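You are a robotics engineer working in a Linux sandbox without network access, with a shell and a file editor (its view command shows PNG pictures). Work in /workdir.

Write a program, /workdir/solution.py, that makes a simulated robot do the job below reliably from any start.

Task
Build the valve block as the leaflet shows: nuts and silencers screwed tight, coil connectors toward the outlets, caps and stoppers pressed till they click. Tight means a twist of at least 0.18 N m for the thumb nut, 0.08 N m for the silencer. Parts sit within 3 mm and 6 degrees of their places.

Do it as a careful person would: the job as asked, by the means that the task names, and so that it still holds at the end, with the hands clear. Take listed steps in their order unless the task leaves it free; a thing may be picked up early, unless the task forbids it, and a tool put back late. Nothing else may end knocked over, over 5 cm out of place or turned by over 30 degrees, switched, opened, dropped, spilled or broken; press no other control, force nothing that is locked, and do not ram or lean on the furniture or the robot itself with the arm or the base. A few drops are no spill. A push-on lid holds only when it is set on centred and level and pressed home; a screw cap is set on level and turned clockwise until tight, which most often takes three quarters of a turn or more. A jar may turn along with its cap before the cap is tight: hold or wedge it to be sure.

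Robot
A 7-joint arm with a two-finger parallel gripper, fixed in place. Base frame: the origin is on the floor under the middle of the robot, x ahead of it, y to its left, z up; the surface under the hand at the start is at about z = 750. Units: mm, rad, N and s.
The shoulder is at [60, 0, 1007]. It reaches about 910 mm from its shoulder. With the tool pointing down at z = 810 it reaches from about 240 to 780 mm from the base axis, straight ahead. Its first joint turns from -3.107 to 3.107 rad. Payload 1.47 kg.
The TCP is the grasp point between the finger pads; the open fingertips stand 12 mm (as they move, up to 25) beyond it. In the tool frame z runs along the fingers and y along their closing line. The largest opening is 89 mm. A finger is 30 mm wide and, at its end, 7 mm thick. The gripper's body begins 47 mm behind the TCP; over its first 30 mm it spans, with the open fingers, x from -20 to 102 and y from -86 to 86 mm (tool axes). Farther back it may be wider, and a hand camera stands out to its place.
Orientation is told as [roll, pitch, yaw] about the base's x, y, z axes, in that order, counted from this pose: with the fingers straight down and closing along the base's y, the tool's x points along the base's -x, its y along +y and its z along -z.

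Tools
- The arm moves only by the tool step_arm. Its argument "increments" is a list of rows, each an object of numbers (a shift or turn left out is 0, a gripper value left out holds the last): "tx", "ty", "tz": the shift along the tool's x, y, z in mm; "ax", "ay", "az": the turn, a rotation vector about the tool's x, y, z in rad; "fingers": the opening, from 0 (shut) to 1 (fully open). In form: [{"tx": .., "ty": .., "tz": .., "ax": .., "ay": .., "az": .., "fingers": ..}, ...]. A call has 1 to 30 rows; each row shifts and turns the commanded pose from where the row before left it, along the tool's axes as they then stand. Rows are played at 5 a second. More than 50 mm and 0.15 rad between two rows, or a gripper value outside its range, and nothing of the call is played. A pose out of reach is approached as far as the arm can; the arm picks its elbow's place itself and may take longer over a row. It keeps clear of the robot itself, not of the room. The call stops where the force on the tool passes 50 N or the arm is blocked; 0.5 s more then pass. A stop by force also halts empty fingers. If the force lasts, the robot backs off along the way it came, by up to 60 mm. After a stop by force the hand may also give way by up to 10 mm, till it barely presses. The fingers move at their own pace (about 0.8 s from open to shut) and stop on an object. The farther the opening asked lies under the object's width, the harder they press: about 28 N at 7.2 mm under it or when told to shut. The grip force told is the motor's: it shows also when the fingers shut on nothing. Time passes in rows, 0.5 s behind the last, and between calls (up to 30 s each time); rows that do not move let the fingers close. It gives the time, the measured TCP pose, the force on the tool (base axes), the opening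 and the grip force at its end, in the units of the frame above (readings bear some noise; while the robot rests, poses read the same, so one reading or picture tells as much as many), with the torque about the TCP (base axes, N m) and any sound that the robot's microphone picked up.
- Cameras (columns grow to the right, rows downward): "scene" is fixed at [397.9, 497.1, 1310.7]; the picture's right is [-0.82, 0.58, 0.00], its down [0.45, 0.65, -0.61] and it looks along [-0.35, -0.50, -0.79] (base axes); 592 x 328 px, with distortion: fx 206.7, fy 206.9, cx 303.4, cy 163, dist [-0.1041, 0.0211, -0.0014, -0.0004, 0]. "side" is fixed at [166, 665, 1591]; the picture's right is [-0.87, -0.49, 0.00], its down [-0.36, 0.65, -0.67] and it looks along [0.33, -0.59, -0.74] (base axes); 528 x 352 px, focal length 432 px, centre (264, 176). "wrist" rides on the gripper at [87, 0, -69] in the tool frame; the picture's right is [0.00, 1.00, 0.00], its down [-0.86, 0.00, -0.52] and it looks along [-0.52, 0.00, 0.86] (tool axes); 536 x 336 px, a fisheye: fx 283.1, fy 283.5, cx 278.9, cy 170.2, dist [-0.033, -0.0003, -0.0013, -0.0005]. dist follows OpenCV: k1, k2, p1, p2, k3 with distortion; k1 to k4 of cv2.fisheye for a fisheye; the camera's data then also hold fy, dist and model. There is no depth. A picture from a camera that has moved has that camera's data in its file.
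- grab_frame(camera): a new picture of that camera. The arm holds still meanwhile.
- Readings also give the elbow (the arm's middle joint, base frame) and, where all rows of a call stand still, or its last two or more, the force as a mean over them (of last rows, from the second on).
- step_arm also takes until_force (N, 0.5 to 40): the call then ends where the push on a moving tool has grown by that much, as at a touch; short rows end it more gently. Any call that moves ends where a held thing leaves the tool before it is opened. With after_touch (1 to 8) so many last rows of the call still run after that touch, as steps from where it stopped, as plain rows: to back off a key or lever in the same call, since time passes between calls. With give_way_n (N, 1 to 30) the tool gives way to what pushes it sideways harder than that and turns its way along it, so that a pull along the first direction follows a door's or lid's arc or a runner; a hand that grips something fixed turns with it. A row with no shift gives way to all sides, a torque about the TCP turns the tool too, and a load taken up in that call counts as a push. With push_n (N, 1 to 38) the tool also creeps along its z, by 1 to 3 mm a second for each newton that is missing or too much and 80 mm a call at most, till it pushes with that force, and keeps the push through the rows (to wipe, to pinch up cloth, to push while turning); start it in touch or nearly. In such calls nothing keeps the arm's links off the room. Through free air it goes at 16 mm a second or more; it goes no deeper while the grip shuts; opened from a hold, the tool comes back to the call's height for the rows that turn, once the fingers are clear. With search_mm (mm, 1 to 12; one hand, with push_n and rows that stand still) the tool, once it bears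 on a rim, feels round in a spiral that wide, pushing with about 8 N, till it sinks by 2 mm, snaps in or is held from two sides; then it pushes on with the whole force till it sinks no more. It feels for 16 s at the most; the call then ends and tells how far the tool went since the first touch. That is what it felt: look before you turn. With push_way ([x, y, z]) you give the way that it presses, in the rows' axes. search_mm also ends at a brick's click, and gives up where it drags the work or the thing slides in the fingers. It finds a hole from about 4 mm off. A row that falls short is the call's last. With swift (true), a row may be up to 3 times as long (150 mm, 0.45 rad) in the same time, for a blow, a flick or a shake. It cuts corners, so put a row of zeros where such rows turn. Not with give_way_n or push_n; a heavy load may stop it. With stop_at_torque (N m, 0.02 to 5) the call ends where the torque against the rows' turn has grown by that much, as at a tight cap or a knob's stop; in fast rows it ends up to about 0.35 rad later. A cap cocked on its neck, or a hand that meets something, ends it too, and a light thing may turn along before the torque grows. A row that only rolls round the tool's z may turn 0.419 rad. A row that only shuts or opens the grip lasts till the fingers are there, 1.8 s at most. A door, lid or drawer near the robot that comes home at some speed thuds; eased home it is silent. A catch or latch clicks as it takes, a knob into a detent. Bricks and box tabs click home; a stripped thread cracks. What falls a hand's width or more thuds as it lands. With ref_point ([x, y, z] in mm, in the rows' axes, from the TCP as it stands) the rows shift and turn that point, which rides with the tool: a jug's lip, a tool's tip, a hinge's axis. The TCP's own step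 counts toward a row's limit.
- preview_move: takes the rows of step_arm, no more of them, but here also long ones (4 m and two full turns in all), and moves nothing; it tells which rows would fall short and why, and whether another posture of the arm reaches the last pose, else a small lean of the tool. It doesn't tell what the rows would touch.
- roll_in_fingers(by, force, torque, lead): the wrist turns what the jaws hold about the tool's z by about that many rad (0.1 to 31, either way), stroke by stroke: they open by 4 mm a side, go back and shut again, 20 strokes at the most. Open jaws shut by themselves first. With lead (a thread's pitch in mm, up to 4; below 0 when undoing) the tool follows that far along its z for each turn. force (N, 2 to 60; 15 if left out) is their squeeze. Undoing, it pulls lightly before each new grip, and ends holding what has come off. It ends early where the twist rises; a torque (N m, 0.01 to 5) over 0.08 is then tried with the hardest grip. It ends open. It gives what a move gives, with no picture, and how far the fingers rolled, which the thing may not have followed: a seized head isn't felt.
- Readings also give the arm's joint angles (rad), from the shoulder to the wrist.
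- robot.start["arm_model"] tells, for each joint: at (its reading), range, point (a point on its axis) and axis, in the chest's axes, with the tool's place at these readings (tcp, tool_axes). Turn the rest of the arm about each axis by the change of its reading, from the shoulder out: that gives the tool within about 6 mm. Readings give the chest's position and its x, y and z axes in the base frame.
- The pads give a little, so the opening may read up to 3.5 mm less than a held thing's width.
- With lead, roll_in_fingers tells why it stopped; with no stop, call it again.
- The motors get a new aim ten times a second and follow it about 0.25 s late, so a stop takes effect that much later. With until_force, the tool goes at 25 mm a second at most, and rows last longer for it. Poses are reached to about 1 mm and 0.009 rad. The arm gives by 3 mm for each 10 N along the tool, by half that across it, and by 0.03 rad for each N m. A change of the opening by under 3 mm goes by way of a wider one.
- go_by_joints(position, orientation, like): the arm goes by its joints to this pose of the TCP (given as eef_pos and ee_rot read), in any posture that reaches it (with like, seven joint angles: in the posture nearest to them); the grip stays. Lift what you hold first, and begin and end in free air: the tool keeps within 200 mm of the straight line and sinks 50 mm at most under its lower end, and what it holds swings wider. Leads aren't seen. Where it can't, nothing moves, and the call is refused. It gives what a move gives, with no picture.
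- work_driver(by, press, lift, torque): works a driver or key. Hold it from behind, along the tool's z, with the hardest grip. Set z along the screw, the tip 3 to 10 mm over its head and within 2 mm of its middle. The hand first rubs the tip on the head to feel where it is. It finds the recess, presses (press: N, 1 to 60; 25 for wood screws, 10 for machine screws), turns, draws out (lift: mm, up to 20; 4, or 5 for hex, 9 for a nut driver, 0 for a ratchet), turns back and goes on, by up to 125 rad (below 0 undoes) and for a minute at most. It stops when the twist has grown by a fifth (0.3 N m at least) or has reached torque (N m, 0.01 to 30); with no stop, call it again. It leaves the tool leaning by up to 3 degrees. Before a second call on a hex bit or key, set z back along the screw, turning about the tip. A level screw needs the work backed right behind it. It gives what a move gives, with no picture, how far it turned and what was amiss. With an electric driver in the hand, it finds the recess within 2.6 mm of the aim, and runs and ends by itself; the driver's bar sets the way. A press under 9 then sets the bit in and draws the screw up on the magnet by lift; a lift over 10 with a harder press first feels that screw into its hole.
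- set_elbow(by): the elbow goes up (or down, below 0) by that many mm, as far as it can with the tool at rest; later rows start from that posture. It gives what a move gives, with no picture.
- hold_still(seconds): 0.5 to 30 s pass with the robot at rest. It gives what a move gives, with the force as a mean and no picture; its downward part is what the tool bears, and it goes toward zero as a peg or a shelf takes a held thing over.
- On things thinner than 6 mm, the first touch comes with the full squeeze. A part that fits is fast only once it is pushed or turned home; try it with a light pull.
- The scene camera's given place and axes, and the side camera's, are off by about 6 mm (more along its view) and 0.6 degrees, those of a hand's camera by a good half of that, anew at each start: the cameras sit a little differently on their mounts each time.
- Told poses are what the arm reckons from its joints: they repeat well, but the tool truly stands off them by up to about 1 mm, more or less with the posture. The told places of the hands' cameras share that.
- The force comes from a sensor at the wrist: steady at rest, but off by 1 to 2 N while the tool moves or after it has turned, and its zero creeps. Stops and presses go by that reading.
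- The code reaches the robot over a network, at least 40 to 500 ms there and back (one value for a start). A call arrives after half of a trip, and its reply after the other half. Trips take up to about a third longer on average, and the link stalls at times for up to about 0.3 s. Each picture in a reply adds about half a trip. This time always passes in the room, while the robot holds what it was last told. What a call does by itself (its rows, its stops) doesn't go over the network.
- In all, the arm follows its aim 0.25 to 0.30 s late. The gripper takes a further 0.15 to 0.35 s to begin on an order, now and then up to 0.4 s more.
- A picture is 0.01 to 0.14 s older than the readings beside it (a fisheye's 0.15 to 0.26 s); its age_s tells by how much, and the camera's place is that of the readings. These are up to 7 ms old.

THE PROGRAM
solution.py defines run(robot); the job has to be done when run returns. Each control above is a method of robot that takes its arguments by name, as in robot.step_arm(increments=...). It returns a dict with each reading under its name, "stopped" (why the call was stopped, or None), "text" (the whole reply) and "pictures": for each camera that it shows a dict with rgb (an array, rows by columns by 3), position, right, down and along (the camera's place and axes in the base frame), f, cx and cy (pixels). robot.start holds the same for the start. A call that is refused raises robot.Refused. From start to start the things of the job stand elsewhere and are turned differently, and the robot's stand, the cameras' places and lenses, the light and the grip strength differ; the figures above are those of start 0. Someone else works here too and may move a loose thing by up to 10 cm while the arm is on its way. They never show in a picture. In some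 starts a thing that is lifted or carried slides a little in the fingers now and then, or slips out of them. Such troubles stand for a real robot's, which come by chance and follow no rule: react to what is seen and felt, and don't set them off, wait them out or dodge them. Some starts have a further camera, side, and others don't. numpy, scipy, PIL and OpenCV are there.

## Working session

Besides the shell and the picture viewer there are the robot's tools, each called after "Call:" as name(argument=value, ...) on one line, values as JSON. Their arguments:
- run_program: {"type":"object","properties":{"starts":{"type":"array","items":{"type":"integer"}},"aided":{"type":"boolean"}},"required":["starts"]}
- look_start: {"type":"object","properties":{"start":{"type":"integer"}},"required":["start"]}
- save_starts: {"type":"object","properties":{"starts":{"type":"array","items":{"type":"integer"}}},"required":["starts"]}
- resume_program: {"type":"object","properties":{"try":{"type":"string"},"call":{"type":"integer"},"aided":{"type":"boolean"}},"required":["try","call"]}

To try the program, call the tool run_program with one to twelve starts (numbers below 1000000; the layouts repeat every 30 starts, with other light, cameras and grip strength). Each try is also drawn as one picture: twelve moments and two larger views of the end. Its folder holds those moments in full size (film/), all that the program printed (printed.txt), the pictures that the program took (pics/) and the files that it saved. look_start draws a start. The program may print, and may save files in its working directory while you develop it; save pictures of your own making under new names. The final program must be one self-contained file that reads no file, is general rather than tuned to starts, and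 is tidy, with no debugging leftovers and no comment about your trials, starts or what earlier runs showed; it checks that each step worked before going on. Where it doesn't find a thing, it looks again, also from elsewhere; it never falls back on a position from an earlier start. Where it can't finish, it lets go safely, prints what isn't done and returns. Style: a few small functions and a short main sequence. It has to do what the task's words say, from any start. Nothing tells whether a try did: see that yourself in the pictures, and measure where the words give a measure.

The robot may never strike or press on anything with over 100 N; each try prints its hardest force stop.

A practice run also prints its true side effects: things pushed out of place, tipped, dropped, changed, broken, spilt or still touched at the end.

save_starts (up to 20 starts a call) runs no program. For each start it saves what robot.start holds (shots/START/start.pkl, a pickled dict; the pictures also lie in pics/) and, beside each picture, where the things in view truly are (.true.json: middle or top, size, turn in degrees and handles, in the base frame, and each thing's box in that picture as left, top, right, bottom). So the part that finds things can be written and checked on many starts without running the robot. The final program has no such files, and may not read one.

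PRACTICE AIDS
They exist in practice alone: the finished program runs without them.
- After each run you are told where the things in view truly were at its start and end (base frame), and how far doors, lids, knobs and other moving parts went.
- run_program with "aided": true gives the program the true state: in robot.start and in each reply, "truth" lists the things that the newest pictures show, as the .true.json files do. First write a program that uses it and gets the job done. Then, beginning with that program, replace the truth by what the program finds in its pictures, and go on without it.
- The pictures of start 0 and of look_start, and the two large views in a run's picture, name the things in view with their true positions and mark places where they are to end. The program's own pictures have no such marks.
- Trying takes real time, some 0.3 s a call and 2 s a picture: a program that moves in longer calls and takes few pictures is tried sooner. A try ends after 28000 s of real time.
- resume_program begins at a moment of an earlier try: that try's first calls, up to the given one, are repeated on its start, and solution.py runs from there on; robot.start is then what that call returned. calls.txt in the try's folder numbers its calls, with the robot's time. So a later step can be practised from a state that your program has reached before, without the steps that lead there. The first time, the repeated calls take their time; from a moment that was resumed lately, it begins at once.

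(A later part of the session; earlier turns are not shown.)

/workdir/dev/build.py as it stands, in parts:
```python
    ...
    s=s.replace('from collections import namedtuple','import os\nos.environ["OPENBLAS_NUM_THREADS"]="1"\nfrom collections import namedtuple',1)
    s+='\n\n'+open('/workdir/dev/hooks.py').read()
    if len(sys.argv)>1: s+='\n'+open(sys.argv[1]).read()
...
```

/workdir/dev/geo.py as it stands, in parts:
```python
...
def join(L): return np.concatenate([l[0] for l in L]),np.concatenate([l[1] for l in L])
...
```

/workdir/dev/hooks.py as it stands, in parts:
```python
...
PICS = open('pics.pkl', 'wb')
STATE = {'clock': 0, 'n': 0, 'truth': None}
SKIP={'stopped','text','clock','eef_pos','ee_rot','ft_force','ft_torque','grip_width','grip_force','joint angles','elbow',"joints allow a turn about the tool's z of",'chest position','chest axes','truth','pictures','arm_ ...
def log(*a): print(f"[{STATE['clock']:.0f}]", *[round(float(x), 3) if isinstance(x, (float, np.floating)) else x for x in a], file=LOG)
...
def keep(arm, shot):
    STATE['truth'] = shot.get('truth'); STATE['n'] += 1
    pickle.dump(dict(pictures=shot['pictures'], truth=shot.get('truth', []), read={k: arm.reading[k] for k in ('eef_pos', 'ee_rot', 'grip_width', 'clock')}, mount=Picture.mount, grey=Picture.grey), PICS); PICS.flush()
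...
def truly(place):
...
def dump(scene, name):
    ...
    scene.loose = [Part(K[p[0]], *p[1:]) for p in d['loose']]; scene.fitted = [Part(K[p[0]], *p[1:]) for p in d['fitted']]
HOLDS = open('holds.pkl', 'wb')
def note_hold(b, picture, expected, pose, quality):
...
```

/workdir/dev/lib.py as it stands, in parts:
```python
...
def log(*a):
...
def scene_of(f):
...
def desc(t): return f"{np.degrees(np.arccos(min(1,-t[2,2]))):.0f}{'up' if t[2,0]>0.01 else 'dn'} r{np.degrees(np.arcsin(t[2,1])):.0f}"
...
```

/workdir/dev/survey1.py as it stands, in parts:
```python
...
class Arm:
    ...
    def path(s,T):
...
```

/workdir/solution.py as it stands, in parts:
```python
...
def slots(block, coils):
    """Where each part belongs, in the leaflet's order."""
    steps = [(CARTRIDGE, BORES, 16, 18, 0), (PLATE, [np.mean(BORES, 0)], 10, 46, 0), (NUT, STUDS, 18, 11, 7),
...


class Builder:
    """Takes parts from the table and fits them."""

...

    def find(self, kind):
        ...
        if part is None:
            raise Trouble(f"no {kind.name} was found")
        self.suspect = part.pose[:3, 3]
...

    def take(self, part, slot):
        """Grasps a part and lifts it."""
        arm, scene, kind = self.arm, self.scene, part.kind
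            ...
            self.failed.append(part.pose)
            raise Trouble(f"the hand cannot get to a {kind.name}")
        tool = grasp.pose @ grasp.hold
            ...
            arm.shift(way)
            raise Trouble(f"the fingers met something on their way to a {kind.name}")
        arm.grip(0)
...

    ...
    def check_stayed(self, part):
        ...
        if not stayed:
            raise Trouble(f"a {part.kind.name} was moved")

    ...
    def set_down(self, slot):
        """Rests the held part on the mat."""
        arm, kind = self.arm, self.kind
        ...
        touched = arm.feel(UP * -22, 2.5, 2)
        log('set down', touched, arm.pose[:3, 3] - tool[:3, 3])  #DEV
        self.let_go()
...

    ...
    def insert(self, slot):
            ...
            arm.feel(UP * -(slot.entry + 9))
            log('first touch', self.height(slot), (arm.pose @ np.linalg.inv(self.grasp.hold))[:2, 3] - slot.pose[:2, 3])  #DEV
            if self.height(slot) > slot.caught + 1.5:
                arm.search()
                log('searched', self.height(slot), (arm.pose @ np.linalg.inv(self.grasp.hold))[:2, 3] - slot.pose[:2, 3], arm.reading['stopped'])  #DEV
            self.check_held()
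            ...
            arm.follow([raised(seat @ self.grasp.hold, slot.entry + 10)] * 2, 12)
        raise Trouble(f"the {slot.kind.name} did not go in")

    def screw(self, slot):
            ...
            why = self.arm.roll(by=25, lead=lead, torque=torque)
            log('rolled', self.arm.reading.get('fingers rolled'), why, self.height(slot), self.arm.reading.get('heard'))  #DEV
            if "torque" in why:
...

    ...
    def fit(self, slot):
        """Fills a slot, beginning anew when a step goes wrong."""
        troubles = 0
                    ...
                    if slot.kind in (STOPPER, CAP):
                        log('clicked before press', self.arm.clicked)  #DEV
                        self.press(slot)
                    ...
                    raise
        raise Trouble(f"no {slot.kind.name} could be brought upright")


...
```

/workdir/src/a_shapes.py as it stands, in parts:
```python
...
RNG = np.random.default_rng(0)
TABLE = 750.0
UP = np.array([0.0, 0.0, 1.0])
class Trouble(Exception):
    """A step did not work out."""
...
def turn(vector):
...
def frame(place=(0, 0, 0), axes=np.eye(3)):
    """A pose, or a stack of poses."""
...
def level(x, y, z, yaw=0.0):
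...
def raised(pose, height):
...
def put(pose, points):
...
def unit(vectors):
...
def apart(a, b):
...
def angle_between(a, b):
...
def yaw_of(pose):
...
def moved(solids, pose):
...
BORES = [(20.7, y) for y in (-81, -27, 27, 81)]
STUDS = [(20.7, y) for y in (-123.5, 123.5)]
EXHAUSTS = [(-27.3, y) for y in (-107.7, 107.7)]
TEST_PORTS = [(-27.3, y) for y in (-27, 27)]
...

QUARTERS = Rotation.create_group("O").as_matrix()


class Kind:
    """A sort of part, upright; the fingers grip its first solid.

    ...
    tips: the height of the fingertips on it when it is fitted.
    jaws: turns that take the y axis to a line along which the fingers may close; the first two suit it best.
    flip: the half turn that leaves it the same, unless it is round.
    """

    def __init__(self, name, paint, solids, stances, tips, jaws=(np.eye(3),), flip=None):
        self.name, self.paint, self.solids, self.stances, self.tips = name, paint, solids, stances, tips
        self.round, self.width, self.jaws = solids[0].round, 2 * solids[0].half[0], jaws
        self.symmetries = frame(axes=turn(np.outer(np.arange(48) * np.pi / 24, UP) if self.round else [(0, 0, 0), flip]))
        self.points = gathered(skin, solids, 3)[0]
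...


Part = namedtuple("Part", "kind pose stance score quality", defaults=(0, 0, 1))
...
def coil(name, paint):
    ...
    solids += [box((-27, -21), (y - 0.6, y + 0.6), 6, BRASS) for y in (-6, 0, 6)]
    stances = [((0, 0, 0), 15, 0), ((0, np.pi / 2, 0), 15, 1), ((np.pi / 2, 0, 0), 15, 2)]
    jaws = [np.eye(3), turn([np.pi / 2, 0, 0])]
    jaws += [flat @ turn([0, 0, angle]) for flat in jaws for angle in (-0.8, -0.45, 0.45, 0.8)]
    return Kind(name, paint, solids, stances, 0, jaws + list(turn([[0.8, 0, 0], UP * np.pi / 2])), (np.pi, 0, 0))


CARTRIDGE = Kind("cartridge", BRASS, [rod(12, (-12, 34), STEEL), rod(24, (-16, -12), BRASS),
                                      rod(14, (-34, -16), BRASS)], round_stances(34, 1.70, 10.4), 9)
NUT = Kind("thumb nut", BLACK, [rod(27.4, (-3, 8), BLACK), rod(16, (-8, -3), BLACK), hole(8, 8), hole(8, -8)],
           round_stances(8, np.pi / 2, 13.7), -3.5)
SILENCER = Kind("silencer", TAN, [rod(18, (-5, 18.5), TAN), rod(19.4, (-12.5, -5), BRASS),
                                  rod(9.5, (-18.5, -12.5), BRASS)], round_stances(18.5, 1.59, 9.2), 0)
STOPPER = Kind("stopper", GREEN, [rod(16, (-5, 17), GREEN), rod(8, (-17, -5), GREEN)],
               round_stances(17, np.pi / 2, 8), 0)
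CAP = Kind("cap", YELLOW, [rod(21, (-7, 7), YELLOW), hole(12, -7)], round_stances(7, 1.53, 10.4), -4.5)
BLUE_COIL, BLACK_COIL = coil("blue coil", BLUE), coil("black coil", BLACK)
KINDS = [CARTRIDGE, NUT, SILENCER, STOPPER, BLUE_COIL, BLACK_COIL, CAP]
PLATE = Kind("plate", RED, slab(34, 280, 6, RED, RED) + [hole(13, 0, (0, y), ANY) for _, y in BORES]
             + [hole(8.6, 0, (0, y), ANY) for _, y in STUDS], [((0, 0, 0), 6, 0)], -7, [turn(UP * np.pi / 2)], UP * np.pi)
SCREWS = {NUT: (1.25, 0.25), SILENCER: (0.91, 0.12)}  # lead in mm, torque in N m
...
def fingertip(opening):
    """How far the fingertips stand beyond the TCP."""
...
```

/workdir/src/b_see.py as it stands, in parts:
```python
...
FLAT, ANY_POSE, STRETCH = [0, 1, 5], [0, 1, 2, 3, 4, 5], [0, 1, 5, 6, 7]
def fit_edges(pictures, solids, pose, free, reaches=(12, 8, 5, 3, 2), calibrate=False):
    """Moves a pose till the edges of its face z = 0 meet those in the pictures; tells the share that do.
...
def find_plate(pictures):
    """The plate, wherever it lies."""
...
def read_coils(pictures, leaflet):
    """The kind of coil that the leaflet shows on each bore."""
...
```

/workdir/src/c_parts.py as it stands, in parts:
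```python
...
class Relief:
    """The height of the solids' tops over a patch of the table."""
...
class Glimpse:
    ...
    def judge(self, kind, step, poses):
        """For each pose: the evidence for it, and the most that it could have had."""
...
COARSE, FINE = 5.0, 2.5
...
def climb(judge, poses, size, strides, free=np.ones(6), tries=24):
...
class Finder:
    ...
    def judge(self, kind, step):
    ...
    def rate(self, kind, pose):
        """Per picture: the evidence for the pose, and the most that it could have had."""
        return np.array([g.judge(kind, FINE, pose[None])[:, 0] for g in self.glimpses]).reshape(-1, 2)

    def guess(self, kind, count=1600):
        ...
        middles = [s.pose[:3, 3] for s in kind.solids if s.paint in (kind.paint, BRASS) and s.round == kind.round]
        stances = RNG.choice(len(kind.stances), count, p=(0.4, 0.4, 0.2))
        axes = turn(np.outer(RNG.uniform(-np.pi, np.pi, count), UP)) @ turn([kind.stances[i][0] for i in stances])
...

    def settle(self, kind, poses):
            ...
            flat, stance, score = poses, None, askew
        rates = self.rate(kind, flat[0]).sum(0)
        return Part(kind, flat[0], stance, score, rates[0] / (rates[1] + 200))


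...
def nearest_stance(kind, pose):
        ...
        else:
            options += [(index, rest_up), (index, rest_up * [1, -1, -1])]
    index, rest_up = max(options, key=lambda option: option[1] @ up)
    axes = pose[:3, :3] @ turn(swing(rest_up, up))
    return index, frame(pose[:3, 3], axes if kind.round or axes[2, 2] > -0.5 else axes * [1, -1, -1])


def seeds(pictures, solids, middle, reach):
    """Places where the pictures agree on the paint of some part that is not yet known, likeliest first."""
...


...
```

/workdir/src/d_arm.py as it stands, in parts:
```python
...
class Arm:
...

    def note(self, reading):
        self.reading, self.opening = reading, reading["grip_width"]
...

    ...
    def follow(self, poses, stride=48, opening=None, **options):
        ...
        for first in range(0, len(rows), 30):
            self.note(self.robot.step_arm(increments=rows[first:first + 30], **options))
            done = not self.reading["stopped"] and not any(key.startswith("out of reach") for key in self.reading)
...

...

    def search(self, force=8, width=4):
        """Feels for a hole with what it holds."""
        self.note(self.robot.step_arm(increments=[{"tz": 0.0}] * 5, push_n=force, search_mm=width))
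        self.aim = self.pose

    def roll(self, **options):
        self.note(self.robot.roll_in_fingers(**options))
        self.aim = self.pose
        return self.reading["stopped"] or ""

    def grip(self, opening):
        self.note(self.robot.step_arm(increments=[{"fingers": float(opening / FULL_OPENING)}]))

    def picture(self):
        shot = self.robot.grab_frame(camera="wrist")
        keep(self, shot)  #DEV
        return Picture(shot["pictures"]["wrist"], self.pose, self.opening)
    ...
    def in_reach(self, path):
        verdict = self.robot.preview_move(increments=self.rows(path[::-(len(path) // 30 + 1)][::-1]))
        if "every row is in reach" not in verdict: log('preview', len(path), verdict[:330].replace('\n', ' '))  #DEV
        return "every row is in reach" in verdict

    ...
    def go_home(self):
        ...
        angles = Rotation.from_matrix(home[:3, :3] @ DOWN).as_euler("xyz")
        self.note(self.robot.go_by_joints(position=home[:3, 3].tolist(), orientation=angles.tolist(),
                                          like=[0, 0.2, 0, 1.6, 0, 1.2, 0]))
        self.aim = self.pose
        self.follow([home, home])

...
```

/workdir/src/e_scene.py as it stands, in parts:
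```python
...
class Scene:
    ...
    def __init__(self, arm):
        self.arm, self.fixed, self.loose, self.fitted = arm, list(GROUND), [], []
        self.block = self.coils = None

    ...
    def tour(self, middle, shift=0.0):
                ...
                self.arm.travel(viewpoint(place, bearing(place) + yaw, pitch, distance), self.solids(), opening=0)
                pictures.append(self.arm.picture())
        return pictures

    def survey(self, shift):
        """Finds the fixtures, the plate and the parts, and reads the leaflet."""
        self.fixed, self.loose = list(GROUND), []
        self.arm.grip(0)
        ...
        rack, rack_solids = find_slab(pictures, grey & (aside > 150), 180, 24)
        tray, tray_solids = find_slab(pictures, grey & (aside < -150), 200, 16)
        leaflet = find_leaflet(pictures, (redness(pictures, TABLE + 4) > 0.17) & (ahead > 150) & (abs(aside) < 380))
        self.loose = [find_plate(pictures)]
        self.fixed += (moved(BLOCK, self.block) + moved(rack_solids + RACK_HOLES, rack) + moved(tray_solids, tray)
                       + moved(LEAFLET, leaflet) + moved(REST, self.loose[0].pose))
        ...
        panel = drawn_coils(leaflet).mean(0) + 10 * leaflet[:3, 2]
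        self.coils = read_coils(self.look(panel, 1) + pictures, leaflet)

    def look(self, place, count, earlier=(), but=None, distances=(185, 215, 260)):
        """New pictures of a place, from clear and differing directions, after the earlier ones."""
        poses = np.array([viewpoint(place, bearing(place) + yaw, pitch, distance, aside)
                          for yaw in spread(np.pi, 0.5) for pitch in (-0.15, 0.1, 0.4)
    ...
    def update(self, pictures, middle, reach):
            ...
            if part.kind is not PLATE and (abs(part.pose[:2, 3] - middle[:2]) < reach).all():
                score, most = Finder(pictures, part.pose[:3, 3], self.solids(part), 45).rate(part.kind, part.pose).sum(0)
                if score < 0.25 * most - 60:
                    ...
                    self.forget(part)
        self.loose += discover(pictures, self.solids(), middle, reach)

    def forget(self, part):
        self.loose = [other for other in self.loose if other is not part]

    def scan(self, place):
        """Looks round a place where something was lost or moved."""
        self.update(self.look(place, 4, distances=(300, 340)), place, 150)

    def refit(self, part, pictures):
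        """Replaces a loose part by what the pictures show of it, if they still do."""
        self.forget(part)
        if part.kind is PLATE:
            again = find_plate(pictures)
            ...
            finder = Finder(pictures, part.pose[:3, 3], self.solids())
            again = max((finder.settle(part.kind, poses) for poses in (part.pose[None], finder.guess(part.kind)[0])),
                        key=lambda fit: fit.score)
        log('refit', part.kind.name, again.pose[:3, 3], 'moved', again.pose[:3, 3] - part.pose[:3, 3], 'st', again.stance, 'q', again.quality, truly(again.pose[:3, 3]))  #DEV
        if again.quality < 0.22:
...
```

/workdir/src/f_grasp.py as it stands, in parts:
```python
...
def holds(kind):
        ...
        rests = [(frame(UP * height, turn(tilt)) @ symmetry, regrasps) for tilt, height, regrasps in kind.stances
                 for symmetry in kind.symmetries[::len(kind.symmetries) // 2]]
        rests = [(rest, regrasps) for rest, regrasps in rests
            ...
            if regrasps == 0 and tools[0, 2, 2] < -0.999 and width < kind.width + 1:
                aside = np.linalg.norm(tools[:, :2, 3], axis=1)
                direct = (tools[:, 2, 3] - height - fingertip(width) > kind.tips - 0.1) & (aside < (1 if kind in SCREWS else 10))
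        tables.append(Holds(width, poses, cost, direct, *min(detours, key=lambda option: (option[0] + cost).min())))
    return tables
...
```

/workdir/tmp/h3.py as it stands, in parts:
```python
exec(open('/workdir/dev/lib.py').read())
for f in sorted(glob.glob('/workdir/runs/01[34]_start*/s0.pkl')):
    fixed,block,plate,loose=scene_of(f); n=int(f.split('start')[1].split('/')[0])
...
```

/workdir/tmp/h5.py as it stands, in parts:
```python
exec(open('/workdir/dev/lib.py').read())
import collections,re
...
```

```bash
cd /workdir && grep -h "rolled" runs/016_*/log.txt | grep -v "^   " | cut -c1-75 | awk '{printf "%s %s %s| ", $3, ($4=="the"?"T":""), ""} END {print ""}'; grep -n -B8 -A3 "cannot get" runs/016_start26/log.txt | grep -v "^[0-9]*-   " | cut -c1-200;  grep -n -B7 -A12 "met something" runs/016_start21/log.txt | cut -c1-220; grep -h pressed runs/016_*/log.txt | cut -c1-60 | head -30
```

```text
19.024  | 15.708  | 0.017 T | 19.199  | 14.818 T | 18.326  | 15.533 T | 19.024  | 14.835 T | 18.5  | 0.035 T | 18.5  | 0.192 T | 18.5  | 16.232  | 0.017 T | 19.024  | 14.818 T | 18.151  | 0.367 T | 18.5  | 0.192 T | 19.024  | 15.708  | 0.017 T | 19.024  | 14.8 T | 18.117 T | 18.117 T | 19.024  | 15.708  | 0.017 T | 19.024  | 14.818 T | 18.134 T | 18.134 T | 19.199  | 14.8 T | 19.024  | 14.8 T | 18.309 T | 18.134 T | 18.5  | 15.499 T | 19.024  | 15.708  | 2.304 T | 18.309 T | 18.117 T | 
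404-[874] SEATED? blue coil [ 0.04 -0.28 -0.21] tilt 0.0 q 0.501 TRUE noid coil [560.0, -281.0, 807.0] y-90.0 t0 [ 565.88 -280.5   807.  ]
409-[882] refit black coil [ 712.17 -535.11  765.  ] moved [ 0.68 -0.04  0.  ] st 0 q 0.437 TRUE noid coil [712.0, -541.0, 765.0] y0.0 t0
410:[882] TROUBLE the hand cannot get to a black coil
606-[1239] refit cap [ 666.95 -166.43  757.  ] moved [ 0.35 -0.46  0.  ] st 0 q 0.731 TRUE coil cap [667.0, -165.0, 757.0] y-177.0 t0
607-[1239] grasp cap cost 17.461 w 21.0 33.0 direct True lean -0.0 stretch 553.627 wind -0.267
608-   . [667.1, -166.3, 802.7] [0.004, 0.0, 3.142] F [-0.1, 0.1, 0.3] Tz 0.0 w 33.1 0.0 J [-0.1  0.7 -0.2  1.5  0.2  0.9 -0.4]  
609-   . picture 142
610-[1242] stayed 491.612 669.043 [ 0.67 -0.1   0.  ] TRUE coil cap [667.0, -165.0, 757.0] y-177.0 t0
611-   . [667.3, -166.0, 782.4] [0.004, -0.002, 3.14] F [-0.6, 0.2, 0.7] Tz -0.01 w 33.1 0.0 J [-0.1  0.8 -0.2  1.5  0.2  0.9 -0.4] stopped in row 7: the force on the tool changed by 
612-   . [667.4, -166.0, 808.0] [0.004, 0.0, 3.142] F [0.1, -0.3, 0.1] Tz 0.0 w 33.1 0.1 J [-0.1  0.7 -0.2  1.5  0.2  0.9 -0.4]  
613:[1246] TROUBLE the fingers met something on their way to a cap
614-   . [574.8, -131.0, 951.0] [0.0, -0.148, -1.236] F [0.6, 0.1, 0.3] Tz -0.01 w 33.1 0.1 J [-0.2  0.2  0.   1.9 -0.2  1.  -2. ]  
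615-   . picture 143
616-   . [699.6, -114.5, 951.1] [-0.004, -0.149, -2.197] F [0.3, -0.1, 0.0] Tz 0.0 w 33.1 0.0 J [-0.1  0.8 -0.1  1.  -0.1  1.5 -1.1]  
617-   . picture 144
618-   . [657.1, -255.2, 955.6] [0.0, 0.401, -2.684] F [0.3, -0.1, 0.2] Tz 0.02 w 33.1 0.1 J [-0.5  0.5 -0.1  1.6  0.4  0.9 -1.2]  
619-   . picture 145
620-   . [569.5, -150.0, 951.5] [0.004, -0.152, 0.702] F [0.7, 0.7, 0.5] Tz 0.0 w 33.1 0.2 J [ 0.   0.2 -0.4  1.9  0.2  1.   2. ]  
621-   . picture 146
622-[1265] seed 0.21 8 [770.6  -53.97 774.  ] [('cartridge', -128), ('silencer', -48), ('cap', 0)] []
623-   . [532.8, -300.8, 841.5] [-0.002, 0.399, 0.794] F [0.5, 0.7, 0.5] Tz 0.02 w 33.1 0.1 J [ 0.   0.6 -0.6  1.7 -0.1  1.   1.9]  
624-   . picture 147
625-   . [551.1, -390.0, 855.0] [-0.006, -0.152, 0.796] F [0.5, 0.6, 0.4] Tz 0.0 w 33.1 0.0 J [-0.5  0.7 -0.3  1.5  0.4  1.1  1.4]  
[990] pressed -3.1 [-7.1, 1.3, 18.5] True
[1068] pressed -3.0 [-7.9, 0.5, 20.1] True
[1030] pressed -3.1 [-9.5, -0.1, 19.9] True
[1070] pressed -3.3 [-8.9, -1.2, 18.7] True
[931] pressed -2.6 [-10.0, 0.5, 20.2] True
[969] pressed -2.7 [-8.6, 0.1, 19.1] True
[1298] pressed -1.2 [-9.5, 1.4, 18.4] True
[1337] pressed -1.3 [-9.8, 0.5, 19.0] True
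[1377] pressed -1.1 [-9.4, -0.7, 18.8] True
[1418] pressed -1.2 [-9.6, -1.3, 18.1] True
[797] pressed -2.4 [-8.1, 4.5, 18.8] True
[833] pressed -2.5 [-9.6, 5.3, 23.0] True
[1167] pressed -0.7 [-7.6, 2.3, 20.7] True
[1202] pressed -0.8 [-9.7, 2.8, 21.3] True
[1288] pressed -0.8 [-9.5, 5.2, 22.2] True
[1323] pressed -0.9 [-10.8, 1.3, 22.1] True
[1018] pressed -2.5 [-10.5, -0.7, 25.5] True
[1054] pressed -2.3 [-6.3, 0.4, 18.1] True
[946] pressed -2.5 [-8.9, -0.8, 24.1] True
[1020] pressed -2.4 [-7.7, -2.7, 18.9] True
[1248] pressed -1.1 [-10.1, 2.6, 23.5] True
[1288] pressed -0.8 [-11.3, -3.3, 25.4] True
[1327] pressed -1.0 [-9.2, -3.3, 20.5] True
[1368] pressed -0.8 [-8.3, -5.9, 21.9] True
```

```bash
cd /workdir && cp -r src tmp/src_016 && python3 - <<'E'
import re
def sub(f,a,b,n=1):
    s=open(f).read(); assert s.count(a)>=1,(f,a); assert n!=1 or s.count(a)==1,(f,a,s.count(a)); open(f,'w').write(s.replace(a,b))
A,C,D,E_,F='src/a_shapes.py','src/c_parts.py','src/d_arm.py','src/e_scene.py','src/f_grasp.py'
sub(A,'''    jaws: turns that take the y axis to a line along which the fingers may close; the first two suit it best.
    flip: the half turn that leaves it the same, unless it is round.
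''','''    jaws: turns that take the y axis to a line along which the fingers may close.
    alike: how many turns about its z leave it the same.
''')
sub(A,"jaws=(np.eye(3),), flip=None):","jaws=(np.eye(3),), alike=48):")
sub(A,"frame(axes=turn(np.outer(np.arange(48) * np.pi / 24, UP) if self.round else [(0, 0, 0), flip]))","frame(axes=turn(np.outer(np.arange(alike) * 2 * np.pi / alike, UP)))")
sub(A,"((np.pi / 2, 0, 0), 15, 2)]","((np.pi / 2, 0, 0), 15, 2), ((-np.pi / 2, 0, 0), 15, 2)]")
sub(A,"    return Kind(name, paint, solids, stances, 0, jaws + list(turn([[0.8, 0, 0], UP * np.pi / 2])), (np.pi, 0, 0))",
"    jaws += list(turn([[0.8, 0, 0], UP * np.pi / 2]))\n    return Kind(name, paint, solids, stances, 0, jaws + list(FLIP @ jaws), 1)")
sub(A,'QUARTERS = Rotation.create_group("O").as_matrix()\n','QUARTERS = Rotation.create_group("O").as_matrix()\nFLIP = np.diag([1.0, -1.0, -1.0])\n')
sub(A,"[turn(UP * np.pi / 2)], UP * np.pi)","[turn(UP * np.pi / 2)], 2)")
sub(C,"RNG.choice(len(kind.stances), count, p=","RNG.choice(3, count, p=")
sub(C,"(index, rest_up * [1, -1, -1])]","(index, rest_up @ FLIP)]")
sub(C,"else axes * [1, -1, -1])","else axes @ FLIP)")
sub(C,'''        rates = self.rate(kind, flat[0]).sum(0)
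        return Part(kind, flat[0], stance, score, rates[0] / (rates[1] + 200))
''','''        return Part(kind, flat[0], stance, score, self.quality(kind, flat[0]))

    def seated(self, kind, pose):
        """The upright pose at or a little above the given one that suits the pictures best, and its quality."""
        poses, _ = climb(self.judge(kind, FINE), raised(pose, np.array([0.0, 4, 8])), 0.7 * kind.size,
                         np.geomspace(1.5, 0.2, 8), np.array([1, 1, 1, 0, 0, 1]), 16)
        return poses[0], self.quality(kind, poses[0])
''')
sub(C,'''        """Per picture: the evidence for the pose, and the most that it could have had."""
        return np.array([g.judge(kind, FINE, pose[None])[:, 0] for g in self.glimpses]).reshape(-1, 2)
''','''        """The evidence for a pose, and the most that it could have had."""
        return sum((g.judge(kind, FINE, pose[None])[:, 0] for g in self.glimpses), np.zeros(2))

    def quality(self, kind, pose):
        score, most = self.rate(kind, pose)
        return score / (most + 200)
''')
sub(C,'''def seeds(''','''def top_toward(part, way):
    """A coil's ends look alike: its top is taken to be the upper end or, if it lies, the one that faces that way."""
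    flipped = not part.kind.round and part.pose[:3, 2] @ (UP + 0.4 * unit(way)) < 0
    return part._replace(pose=part.pose @ frame(axes=FLIP)) if flipped else part


def seeds(''')
sub(F,"kind.symmetries[::len(kind.symmetries) // 2]]","kind.symmetries[::24]]")
sub(F,'''                aside = np.linalg.norm(tools[:, :2, 3], axis=1)
                direct = (tools[:, 2, 3] - height - fingertip(width) > kind.tips - 0.1) & (aside < (1 if kind in SCREWS else 10))
''','''                central = np.linalg.norm(tools[:, :2, 3], axis=1) < (1 if kind in SCREWS else 5 + 0.2 * kind.size)
                direct = central & (tools[:, 2, 3] - height - fingertip(width) > kind.tips - 0.1)
''')
# arm
sub(D,'''    def note(self, reading):''','''    def ask(self, control, **arguments):
        try:
            return getattr(self.robot, control)(**arguments)
        except self.robot.Refused as refusal:
            raise Trouble(f"the robot refused: {refusal}") from None

    def note(self, reading):''')
sub(D,"self.robot.step_arm(increments=rows[first:first + 30], **options)",'self.ask("step_arm", increments=rows[first:first + 30], **options)')
sub(D,'''    def search(self, force=8, width=4):
        """Feels for a hole with what it holds."""
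        self.note(self.robot.step_arm(increments=[{"tz": 0.0}] * 5, push_n=force, search_mm=width))
        self.aim = self.pose

    def roll(self, **options):
        self.note(self.robot.roll_in_fingers(**options))
        self.aim = self.pose
        return self.reading["stopped"] or ""

    def grip(self, opening):
        self.note(self.robot.step_arm(increments=[{"fingers": float(opening / FULL_OPENING)}]))

    def picture(self):
        shot = self.robot.grab_frame(camera="wrist")
''','''    def leave_to(self, control, **arguments):
        """Lets a control move the arm in its own way, and tells why it stopped."""
        self.note(self.ask(control, **arguments))
        self.aim = self.pose
        return self.reading["stopped"] or ""

    def grip(self, opening):
        self.note(self.ask("step_arm", increments=[{"fingers": float(opening / FULL_OPENING)}]))

    def picture(self):
        shot = self.ask("grab_frame", camera="wrist")
''')
sub(D,"self.robot.preview_move(increments=",'self.ask("preview_move", increments=')
sub(D,"verdict[:330].replace('\\n', ' '))","verdict.get('text', str(verdict))[:600].replace('\\n', ' '), [(np.round(p[:3, 3]).tolist(), round(float(stretch(p))), round(float(winding(p)), 1)) for p in path[::-(len(path) // 30 + 1)][::-1]])")
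sub(D,'''        self.note(self.robot.go_by_joints(position=home[:3, 3].tolist(), orientation=angles.tolist(),
                                          like=[0, 0.2, 0, 1.6, 0, 1.2, 0]))
        self.aim = self.pose
''','''        self.leave_to("go_by_joints", position=home[:3, 3].tolist(), orientation=angles.tolist(),
                      like=[0, 0.2, 0, 1.6, 0, 1.2, 0])
''')
# scene
sub(E_,"self.block = self.coils = None","self.block = self.tray = self.coils = None")
sub(E_,"        tray, tray_solids = find_slab","        self.tray, tray_solids = find_slab")
sub(E_,"moved(tray_solids, tray)","moved(tray_solids, self.tray)")
sub(E_,'''                pictures.append(self.arm.picture())
        return pictures

    def update(''','''                pictures.append(self.arm.picture())
        if not pictures:
            raise Trouble("the camera cannot be brought to a place")
        return pictures

    def update(''')
sub(E_,"self.solids(part), 45).rate(part.kind, part.pose).sum(0)","self.solids(part), 45).rate(part.kind, part.pose)")
sub(E_,'''        self.loose += discover(pictures, self.solids(), middle, reach)
''','''        if all(part.kind is not PLATE for part in self.loose + self.fitted):
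            with suppress(Trouble):
                self.loose.append(find_plate(pictures))
        for part in discover(pictures, self.solids(), middle, reach):
            self.loose.append(top_toward(part, (part.pose - self.tray)[:3, 3]))
''')
sub(E_,'''        self.loose = [other for other in self.loose if other is not part]

    def scan(self, place):
        """Looks round a place where something was lost or moved."""
        self.update(self.look(place, 4, distances=(300, 340)), place, 150)
''','''        self.loose = [other for other in self.loose if other is not part]

    def scan(self, place):
        """Looks round a place where something was lost or moved."""
        self.update(self.look(place, 4, distances=(300, 340)), place, 150)

    def scan_table(self):
        middle = self.block[:3, 3]
        self.update(self.tour(middle, RNG.uniform(-60, 60)), middle + [25, 0, 0], (290, 640))
''')
sub(E_,'''            again = max((finder.settle(part.kind, poses) for poses in (part.pose[None], finder.guess(part.kind)[0])),
                        key=lambda fit: fit.score)
''','''            fits = [finder.settle(part.kind, poses) for poses in (part.pose[None], finder.guess(part.kind)[0])]
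            again = top_toward(max(fits, key=lambda fit: fit.score), part.pose[:3, 2])
''')
E
cat > src/g_build.py <<'E'


# ---------------------------------------------------------------- building

Slot = namedtuple("Slot", "kind pose entry inside")  # heights over the seat: on the rim, and surely past the rim


def slots(block, coils):
    """Where each part belongs, in the leaflet's order."""
    steps = [(CARTRIDGE, BORES, 16, 18, 8), (PLATE, [np.mean(BORES, 0)], 10, 46, 8), (NUT, STUDS, 18, 11, 9),
             (SILENCER, EXHAUSTS, 12.5, 6, 4.8), (STOPPER, TEST_PORTS, 3, 14, 9)]
    steps += [(kind, [bore], 25, 40, 8) for kind, bore in zip(coils, BORES)] + [(CAP, BORES, 48, 9, 6)]
    return [Slot(kind, block @ level(*at, z), *heights) for kind, places, z, *heights in steps for at in places]


class Builder:
    """Takes parts from the table and fits them."""

    def __init__(self, robot):
        self.arm = Arm(robot)
        self.scene = Scene(self.arm)
        self.kind = self.grasp = None  # what the fingers hold, and how
        self.place, self.astray = None, False  # where the part in work was last, and whether it has left from there
        self.failed = []  # poses at which something went wrong

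    def plan(self):
        """Surveys the table, from other viewpoints if need be, and returns the slots."""
        for shift in (0, 45):
            with suppress(Trouble):
                return self.scene.survey(shift)
        return self.scene.survey(-45)

    def find(self, kind):
        """A loose part of a kind, freshly seen."""
        scene = self.scene
        if self.astray:
            scene.scan(self.place)
        if not any(part.kind is kind for part in scene.loose):
            scene.scan_table()
        part = min((part for part in scene.loose if part.kind is kind), default=None,
                   key=lambda p: apart(p.pose, frame(self.place)) + 200 * sum(apart(p.pose, f) < 60 for f in self.failed))
        if part is None:
            raise Trouble(f"no {kind.name} was found")
        self.place, self.astray = part.pose[:3, 3], True
        distances = (260, 300) if kind is PLATE else (185, 215, 260)
        pictures = scene.look(self.place, 2 if part.stance == 0 else 4, but=part, distances=distances)
        part = scene.refit(part, pictures)
        scene.update(pictures, self.place, 60)
        return part

    def take(self, part, slot):
        """Grasps a part and lifts it."""
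        arm, scene, kind = self.arm, self.scene, part.kind
        grasp = plan_grasp(part, slot.pose, Relief(scene.solids(part), part.pose[:3, 3], 330, 1), arm.aim, self.failed)
        if grasp.hold is None:
            self.failed.append(part.pose)
            dump(scene, f'stuck{len(self.failed)}')  #DEV
            raise Trouble(f"the hand cannot get to a {kind.name}")
        tool = grasp.pose @ grasp.hold
        log('grasp', kind.name, 'cost', grasp.cost, 'w', grasp.width, grasp.opening, 'direct', grasp.direct, 'lean', np.degrees(np.arccos(-np.clip(tool[2, 2], -1, 1))) * np.sign(tool[2, 0]), 'stretch', float(stretch(tool)), 'wind', float(winding(tool)))  #DEV
        self.failed.append(tool)
        tips = put(tool, hand_points(round(grasp.opening))[0])[:, 2].min()
        way = way_out(tool) * (put(part.pose, kind.points)[:, 2].max() + 14 - tips) / way_out(tool)[2]
        arm.travel(frame(way) @ tool, scene.solids(), opening=grasp.opening, then=[tool])
        scene.forget(part)
        self.check_stayed(part)
        if all(arm.feel(tool[:3, 3] - arm.aim[:3, 3], stride=4) and apart(arm.pose, tool) > 2.5 for _ in range(2)):
            log('met at', arm.pose[:3, 3] - tool[:3, 3])  #DEV
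            arm.shift(way)
            raise Trouble(f"the fingers met something on their way to a {kind.name}")
        arm.grip(0)
        log('gripped', arm.opening, 'off', arm.pose[:3, 3] - tool[:3, 3])  #DEV
        off = np.linalg.solve(tool, arm.pose)[:3, 3] * [1, 0, 1]  # the pads draw the part into their middle
        self.kind, self.grasp = kind, grasp._replace(hold=grasp.hold @ frame(off))
        self.check_held()
        self.failed.pop()
        if kind in SCREWS and apart(part.pose, slot.pose) < slot.entry:
            self.unscrew()
        arm.shift(way, 12)
        self.check_held()

    def check_stayed(self, part):
        picture = self.arm.picture()
        if part.kind is PLATE:
            pose, met = fit_edges([picture], PLATE.solids, part.pose, FLAT, (5, 3, 2))
            log('stayed', met, pose[:3, 3] - part.pose[:3, 3], yaw_of(pose) - yaw_of(part.pose))  #DEV
            stayed = met > 0.5 and apart(pose, part.pose) < 3
        else:
            score, most = Finder([picture], part.pose[:3, 3], self.scene.solids(), 50).rate(part.kind, part.pose)
            log('stayed', score, most, truly(part.pose[:3, 3]))  #DEV
            stayed = score > 0.4 * part.quality * most - 30
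        if not stayed:
            raise Trouble(f"a {part.kind.name} was moved")

    def check_held(self):
        arm, kind = self.arm, self.kind
        if not (kind.width - 4.5 < arm.opening < self.grasp.width + 3 and arm.reading["grip_force"] > 8):
            self.place, self.astray = arm.pose[:3, 3] * [1, 1, 0] + UP * (TABLE + 15), True
            arm.grip(self.grasp.opening)
            self.kind = self.grasp = None
            raise Trouble(f"the fingers do not hold the {kind.name}")

    def carry(self, tool, then):
        load = put(np.linalg.inv(self.grasp.hold), self.kind.points[::4])
        self.failed.append(tool)
        try:
            self.arm.travel(tool, self.scene.solids(), load, then=[then])
        finally:
            self.check_held()
        self.failed.pop()
        note_hold(self)  #DEV

    def held_pose(self):
        return self.arm.pose @ np.linalg.inv(self.grasp.hold)

    def let_go(self):
        arm, top = self.arm, put(self.held_pose(), self.kind.points)[:, 2].max()
        arm.grip(self.grasp.width + 9)
        self.kind = self.grasp = None
        arm.shift(UP * (top + 20 - put(arm.pose, hand_points(round(arm.opening))[0])[:, 2].min()), 15)

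    def set_down(self, slot):
        """Rests the held part on the mat."""
        arm, kind = self.arm, self.kind
        tool, pose = plan_rest(kind, self.grasp, slot.pose, self.scene.solids(), arm.aim, self.failed)
        log('rest', pose[:3, 3], 'lean', np.degrees(np.arccos(-np.clip(tool[2, 2], -1, 1))) * np.sign(tool[2, 0]), 'drop', float(hanging(self.grasp.rest @ self.grasp.hold, self.grasp.width)), 'stretch', float(stretch(tool)), 'wind', float(winding(tool)))  #DEV
        self.carry(raised(tool, 20), tool)
        arm.feel(UP * -22, 2.5, 2)
        log('set down', arm.pose[:3, 3] - tool[:3, 3])  #DEV
        self.let_go()
        self.scene.loose.append(Part(kind, pose, nearest_stance(kind, pose)[0]))
        self.place, self.astray = pose[:3, 3], False

    def fetch(self, slot):
        """Gets a part into the fingers upright, resting it on the mat between grasps as often as that takes."""
        for _ in range(6):
            if self.grasp:
                self.set_down(slot)
            self.take(self.find(slot.kind), slot)
            if self.grasp.direct:
                return
        raise Trouble(f"no {slot.kind.name} could be brought upright")

    def insert(self, slot):
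        """Brings the held part over its slot and lets it in, feeling for the hole if it meets the rim."""
        arm, hover = self.arm, slot.entry + 10
        tools = slot.pose @ slot.kind.symmetries @ self.grasp.hold
        tool = tools[np.argmin(strain(tools) + 3 * abs(winding(tools)) + 0.2 * effort(arm.aim, tools)
                               + sum(50 * likeness(raised(tools, hover), other) for other in self.failed))]
        self.carry(raised(tool, hover), tool)
        for width in (4, 4, 6):
            arm.follow([raised(tool, hover - 3)])
            arm.feel(UP * -(hover + 1))
            log('first touch', (self.held_pose() - slot.pose)[:3, 3])  #DEV
            if (arm.pose - tool)[2, 3] > slot.inside:
                arm.leave_to("step_arm", increments=[{"tz": 0.0}] * 5, push_n=8, search_mm=width)
                log('searched', (self.held_pose() - slot.pose)[:3, 3], (arm.reading['stopped'] or '')[:60])  #DEV
            self.check_held()
            if (arm.pose - tool)[2, 3] < slot.inside + 1:
                return
            arm.follow([raised(tool, hover)] * 2, 12)
            self.check_held()
        raise Trouble(f"the {slot.kind.name} did not go in")

    def screw(self):
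        """Turns the held part in and tells whether it got tight."""
        lead, torque = SCREWS[self.kind]
        for _ in range(4):
            why = self.arm.leave_to("roll_in_fingers", by=25, lead=lead, torque=torque)
            log('rolled', self.arm.reading.get('fingers rolled'), why[-30:], self.arm.reading.get('heard'))  #DEV
            if "torque" in why:
                return True
        return False

    def unscrew(self):
        """Turns the held part out till it comes off in the fingers."""
        for _ in range(3):
            self.arm.leave_to("roll_in_fingers", by=-25, lead=-SCREWS[self.kind][0], force=40)
            log('unrolled', self.arm.reading.get('fingers rolled'), self.arm.reading['stopped'], self.arm.opening)  #DEV
            if self.arm.reading["grip_force"] > 8:
                break
        self.arm.grip(0)

    def press(self, slot):
        """Presses on a part's top with shut fingers and tells whether it has clicked."""
        arm, top = self.arm, slot.pose[2, 3] + slot.kind.points[:, 2].max()
        log('clicked before press', arm.clicked)  #DEV
        arm.grip(0)
        arm.feel(UP * (top + fingertip(0) - 12 - arm.pose[2, 3]), 30, 3)
        log('pressed', arm.pose[2, 3] - fingertip(0) - top, arm.reading['ft_force'], arm.clicked)  #DEV
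        arm.shift(UP * 30)
        return arm.clicked

    def fasten(self, slot):
        """Lets go of an inserted part, screwed tight or pressed home if it is of such a kind."""
        self.place, self.astray = slot.pose[:3, 3], True
        tight = slot.kind not in SCREWS or self.screw()
        self.let_go()
        if not tight or (slot.kind in (STOPPER, CAP) and not self.press(slot)):
            raise Trouble(f"the {slot.kind.name} did not get fast")

    def fit(self, slot):
        """Fills a slot, beginning anew when a step goes wrong."""
        self.place, self.failed = slot.pose[:3, 3], []
        for tries_left in reversed(range(10)):
            try:
                self.fetch(slot)
                self.arm.clicked = False
                self.insert(slot)
                self.fasten(slot)
                self.scene.confirm(slot)
                self.astray = False
                dump(self.scene, 'now')  #DEV
                return
            except Trouble as trouble:
                log('TROUBLE', trouble)  #DEV
                if not tries_left:
                    raise trouble

    def review(self, done):
        """Looks over the parts that show on the block, and fits anew those that are out of place."""
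        scene = self.scene
        pictures = []
        for y in (-90, 0, 90):
            pictures = scene.look(put(scene.block, [[0, y, 15]])[0], 2, pictures, distances=(215, 260))
        for slot in done:
            if slot.kind not in (CARTRIDGE, PLATE) and not scene.sits(slot, pictures):
                try:
                    scene.confirm(slot)
                except Trouble:
                    log('TROUBLE review')  #DEV
                    self.astray = True
                    self.fit(slot)

    def withdraw(self):
        """Rests whatever is still held and takes the hand clear of the work."""
        arm = self.arm
        with suppress(Trouble):
            if self.grasp:
                self.set_down(Slot(self.kind, self.scene.block, 0, 0))
        with suppress(Trouble):
            if self.grasp:
                arm.feel(UP * (TABLE - arm.pose[2, 3]), stride=5)
                self.let_go()
            arm.follow([drawn_in(raised(arm.aim, max(980 - arm.aim[2, 3], 0)), 635)])
E
cat > src/z_run.py <<'E'


def run(robot):
    builder, plan, done = Builder(robot), [], []
    try:
        plan = builder.plan()
        for slot in plan:
            builder.fit(slot)
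            done.append(slot)
            if len(done) in (len(plan) - len(BORES), len(plan)):  # before the caps cover the coils, and at the end
                builder.review(done)
        print("The valve block is built.")
    except Trouble as trouble:
        left = ", ".join(slot.kind.name for slot in plan[len(done):]) if plan else "everything"
        print(f"Not done, because {trouble}. Left to fit: {left or 'a part that came out of place'}.")
    finally:
        builder.withdraw()
    log('cpu', time.process_time())  #DEV
E
python3 - <<'E'
def sub(f,a,b):
    s=open(f).read(); assert s.count(a)==1,(f,a,s.count(a)); open(f,'w').write(s.replace(a,b))
E_='/workdir/src/e_scene.py'
sub(E_,'''        """Finds the fixtures, the plate and the parts, and reads the leaflet."""''','''        """Finds the fixtures, the plate and the parts, reads the leaflet and returns the slots."""''')
sub(E_,'''        self.coils = read_coils(self.look(panel, 1) + pictures, leaflet)
''','''        self.coils = read_coils(self.look(panel, 1) + pictures, leaflet)
        dump(self, 's0')  #DEV
        log('parts', {k.name: sum(p.kind is k for p in self.loose) for k in KINDS})  #DEV
        return slots(self.block, self.coils)
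''')
s=open(E_).read()
s+='''
    def sits(self, slot, pictures):
        """Whether the pictures show a slot's part in its place."""
        if slot.kind is PLATE:
            pose, met = fit_edges(pictures, PLATE.solids, slot.pose, FLAT + [2, 3], (8, 5, 3, 2))
            shown = met > 0.5
        else:
            others = solids_of(self.loose + [part for part in self.fitted if part.pose is not slot.pose])
            finder = Finder(pictures, slot.pose[:3, 3], self.fixed + others, solid_ground=False)
            pose, quality = finder.seated(slot.kind, slot.pose)
            shown = quality > 0.15
        log('SITS?', slot.kind.name, (pose - slot.pose)[:3, 3], 'turn', 0 if slot.kind.round else np.degrees(angle_between(pose, slot.pose)), 'q', met if slot.kind is PLATE else quality, truly(slot.pose[:3, 3]))  #DEV
        return shown and apart(pose, slot.pose) < 3 and (slot.kind.round or angle_between(pose, slot.pose) < 0.065)

    def confirm(self, slot):
        """Looks at a slot's part from close by, and counts it as fitted if it sits in its place."""
        self.fitted = [part for part in self.fitted if part.pose is not slot.pose]
        part = Part(slot.kind, slot.pose)
        self.fitted.append(part)
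        if not self.sits(slot, self.look(slot.pose[:3, 3], 2, [self.arm.picture()], but=part)):
            self.fitted.pop()
            raise Trouble(f"the {slot.kind.name} does not sit in its place")
'''
open(E_,'w').write(s)
h=open('/workdir/dev/hooks.py').read()
h=h[:h.index("HOLDS = open")]+'''def note_hold(b):
    if not STATE['aided']: return
    picture = b.arm.picture(); at = b.held_pose()[:3, 3]
    if STATE['truth']: t = min(STATE['truth'], key=lambda t: np.linalg.norm(np.array(t['centre']) - at)); log('hold', b.kind.name, 'true off', np.array(t['centre']) - at, 'tilt', t['tilt'])
'''
h=h.replace("'truth': None}","'truth': None, 'aided': False}").replace("STATE['n'] += 1","STATE['n'] += 1; STATE['aided'] = 'truth' in shot")
open('/workdir/dev/hooks.py','w').write(h)
E
cat > tmp/g1.py <<'E'
exec(open('/workdir/dev/lib.py').read())
t=time.time()
for k in KINDS+[PLATE]: print(k.name,k.width,len(holds(k)),sum(len(h.poses) for h in holds(k)),sum(h.direct.sum() for h in holds(k)),round(time.time()-t,1))
for f in sorted(glob.glob('/workdir/runs/01[34]_start*/s0.pkl')):
    fixed,block,plate,loose=scene_of(f); n=int(f.split('start')[1].split('/')[0]); loose.append(Part(PLATE,plate))
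    tray=[s for s in fixed if abs(s.pose[2,3]-765.85)<0.1][0].pose
    loose=[top_toward(p,(p.pose-tray)[:3,3]) for p in loose]
    order=[CARTRIDGE,PLATE,NUT,SILENCER,STOPPER,BLUE_COIL,BLACK_COIL,CAP]
    loose.sort(key=lambda p:(order.index(p.kind),p.stance!=0)); start=frame([550,0,900],hand_axes(np.pi)); slot=block@level(20,27,25); t0=time.time(); nd=0
    for i,p in enumerate(loose):
        solids=fixed+solids_of(loose[i+1:]); t=time.time(); out=''; q=p
        for step in range(4):
            g=plan_grasp(q,slot,Relief(solids,q.pose[:3,3],330,1),start)
            if g.hold is None: out+=' NONE'; break
            tool=g.pose@g.hold
            out+=f" | c{g.cost:.0f} gap{(g.opening-g.width)/2:.1f} w{g.width:.0f} {desc(tool)}"
            if g.direct: break
            _,pose=plan_rest(p.kind,g,slot,solids,tool); q=Part(p.kind,pose,nearest_stance(p.kind,pose)[0])
            out+=f" -> {pose[:2,3].round()} {desc(pose@g.hold)}"
        if not p.kind.round and (p.stance!=0 or 'NONE' in out or p.kind is PLATE and step): print(n%30,p.kind.name,p.pose[:3,3].round(),'st',p.stance,out,f'{time.time()-t:.1f}s')
E
python3 dev/build.py && python3 tmp/g1.py
```

```text
1577 lines
cartridge 12.0 31 10710 210 0.2
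thumb nut 27.4 36 14143 4 0.3
silencer 18.0 36 20590 9 0.4
stopper 16.0 36 19900 88 0.5
blue coil 30.0 506 73266 56 1.5
black coil 30.0 506 73266 56 2.4
cap 21.0 36 15400 36 2.5
plate 34.0 7 899 46 2.6
12 black coil [ 732. -221.  766.] st None  | c62 gap6.0 w30 18up r-1 -> [ 470. -243.] 10up r0 | c10 gap6.0 w30 0dn r0 0.4s
11 blue coil [ 454. -228.  765.] st 2  | c176 gap4.5 w30 30dn r0 -> [ 370. -384.] 60up r0 | c74 gap6.0 w30 40dn r0 -> [ 370. -384.] 50up r0 | c10 gap6.0 w30 0dn r0 0.6s
11 black coil [ 459. -392.  771.] st None  | c63 gap6.0 w30 20up r2 -> [ 390. -364.] 20dn r0 | c10 gap6.0 w30 0dn r0 0.2s
11 black coil [ 760. -365.  765.] st 2  | c165 gap6.0 w30 50up r-0 -> [ 390. -364.] 40dn r-0 | c77 gap6.0 w30 50up r0 -> [ 390. -364.] 40dn r0 | c10 gap6.0 w30 0dn r0 0.5s
14 blue coil [ 650. -352.  765.] st 2  | c244 gap6.0 w30 0dn r0 -> [430. 297.] 0dn r0 | c164 gap6.0 w30 40dn r0 -> [410. 337.] 50up r0 | c75 gap6.0 w30 40dn r0 -> [430. 317.] 50up r0 | c10 gap6.0 w30 0dn r0 1.0s
14 blue coil [ 496. -127.  765.] st 1  | c77 gap6.0 w30 50up r0 -> [430. 297.] 40dn r0 | c9 gap6.0 w30 0dn r0 0.3s
18 black coil [ 613. -154.  765.] st 2  | c238 gap6.0 w30 0dn r0 -> [ 370. -373.] 0dn r0 | c165 gap6.0 w30 50up r0 -> [ 370. -373.] 40dn r0 | c74 gap6.0 w30 40dn r0 -> [ 370. -373.] 50up r0 | c10 gap6.0 w30 0dn r0 0.7s
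20 blue coil [ 568. -220.  768.] st None  | c73 gap6.0 w30 3dn r0 -> [ 410. -343.] 10up r0 | c12 gap6.0 w30 0dn r0 0.3s
25 blue coil [ 407. -193.  774.] st None  | c191 gap6.0 w30 48dn r-21 -> [390. 357.] 60up r-0 | c74 gap6.0 w30 40dn r0 -> [410. 337.] 50up r0 | c10 gap6.0 w30 0dn r0 0.5s
1 black coil [ 591. -162.  778.] st None  | c186 gap6.0 w42 18up r9 -> [ 410. -332.] 10dn r0 | c10 gap6.0 w30 0dn r0 0.6s
4 blue coil [ 606. -369.  771.] st None  | c68 gap4.5 w30 14dn r-0 -> [ 410. -332.] 20up r0 | c11 gap6.0 w30 0dn r0 0.3s
7 blue coil [ 745. -151.  765.] st 1  | c149 gap6.0 w30 10up r-0 -> [ 490. -193.] 10up r0 | c75 gap6.0 w30 50up r0 -> [470. 247.] 40dn r0 | c10 gap6.0 w30 0dn r0 0.6s
```

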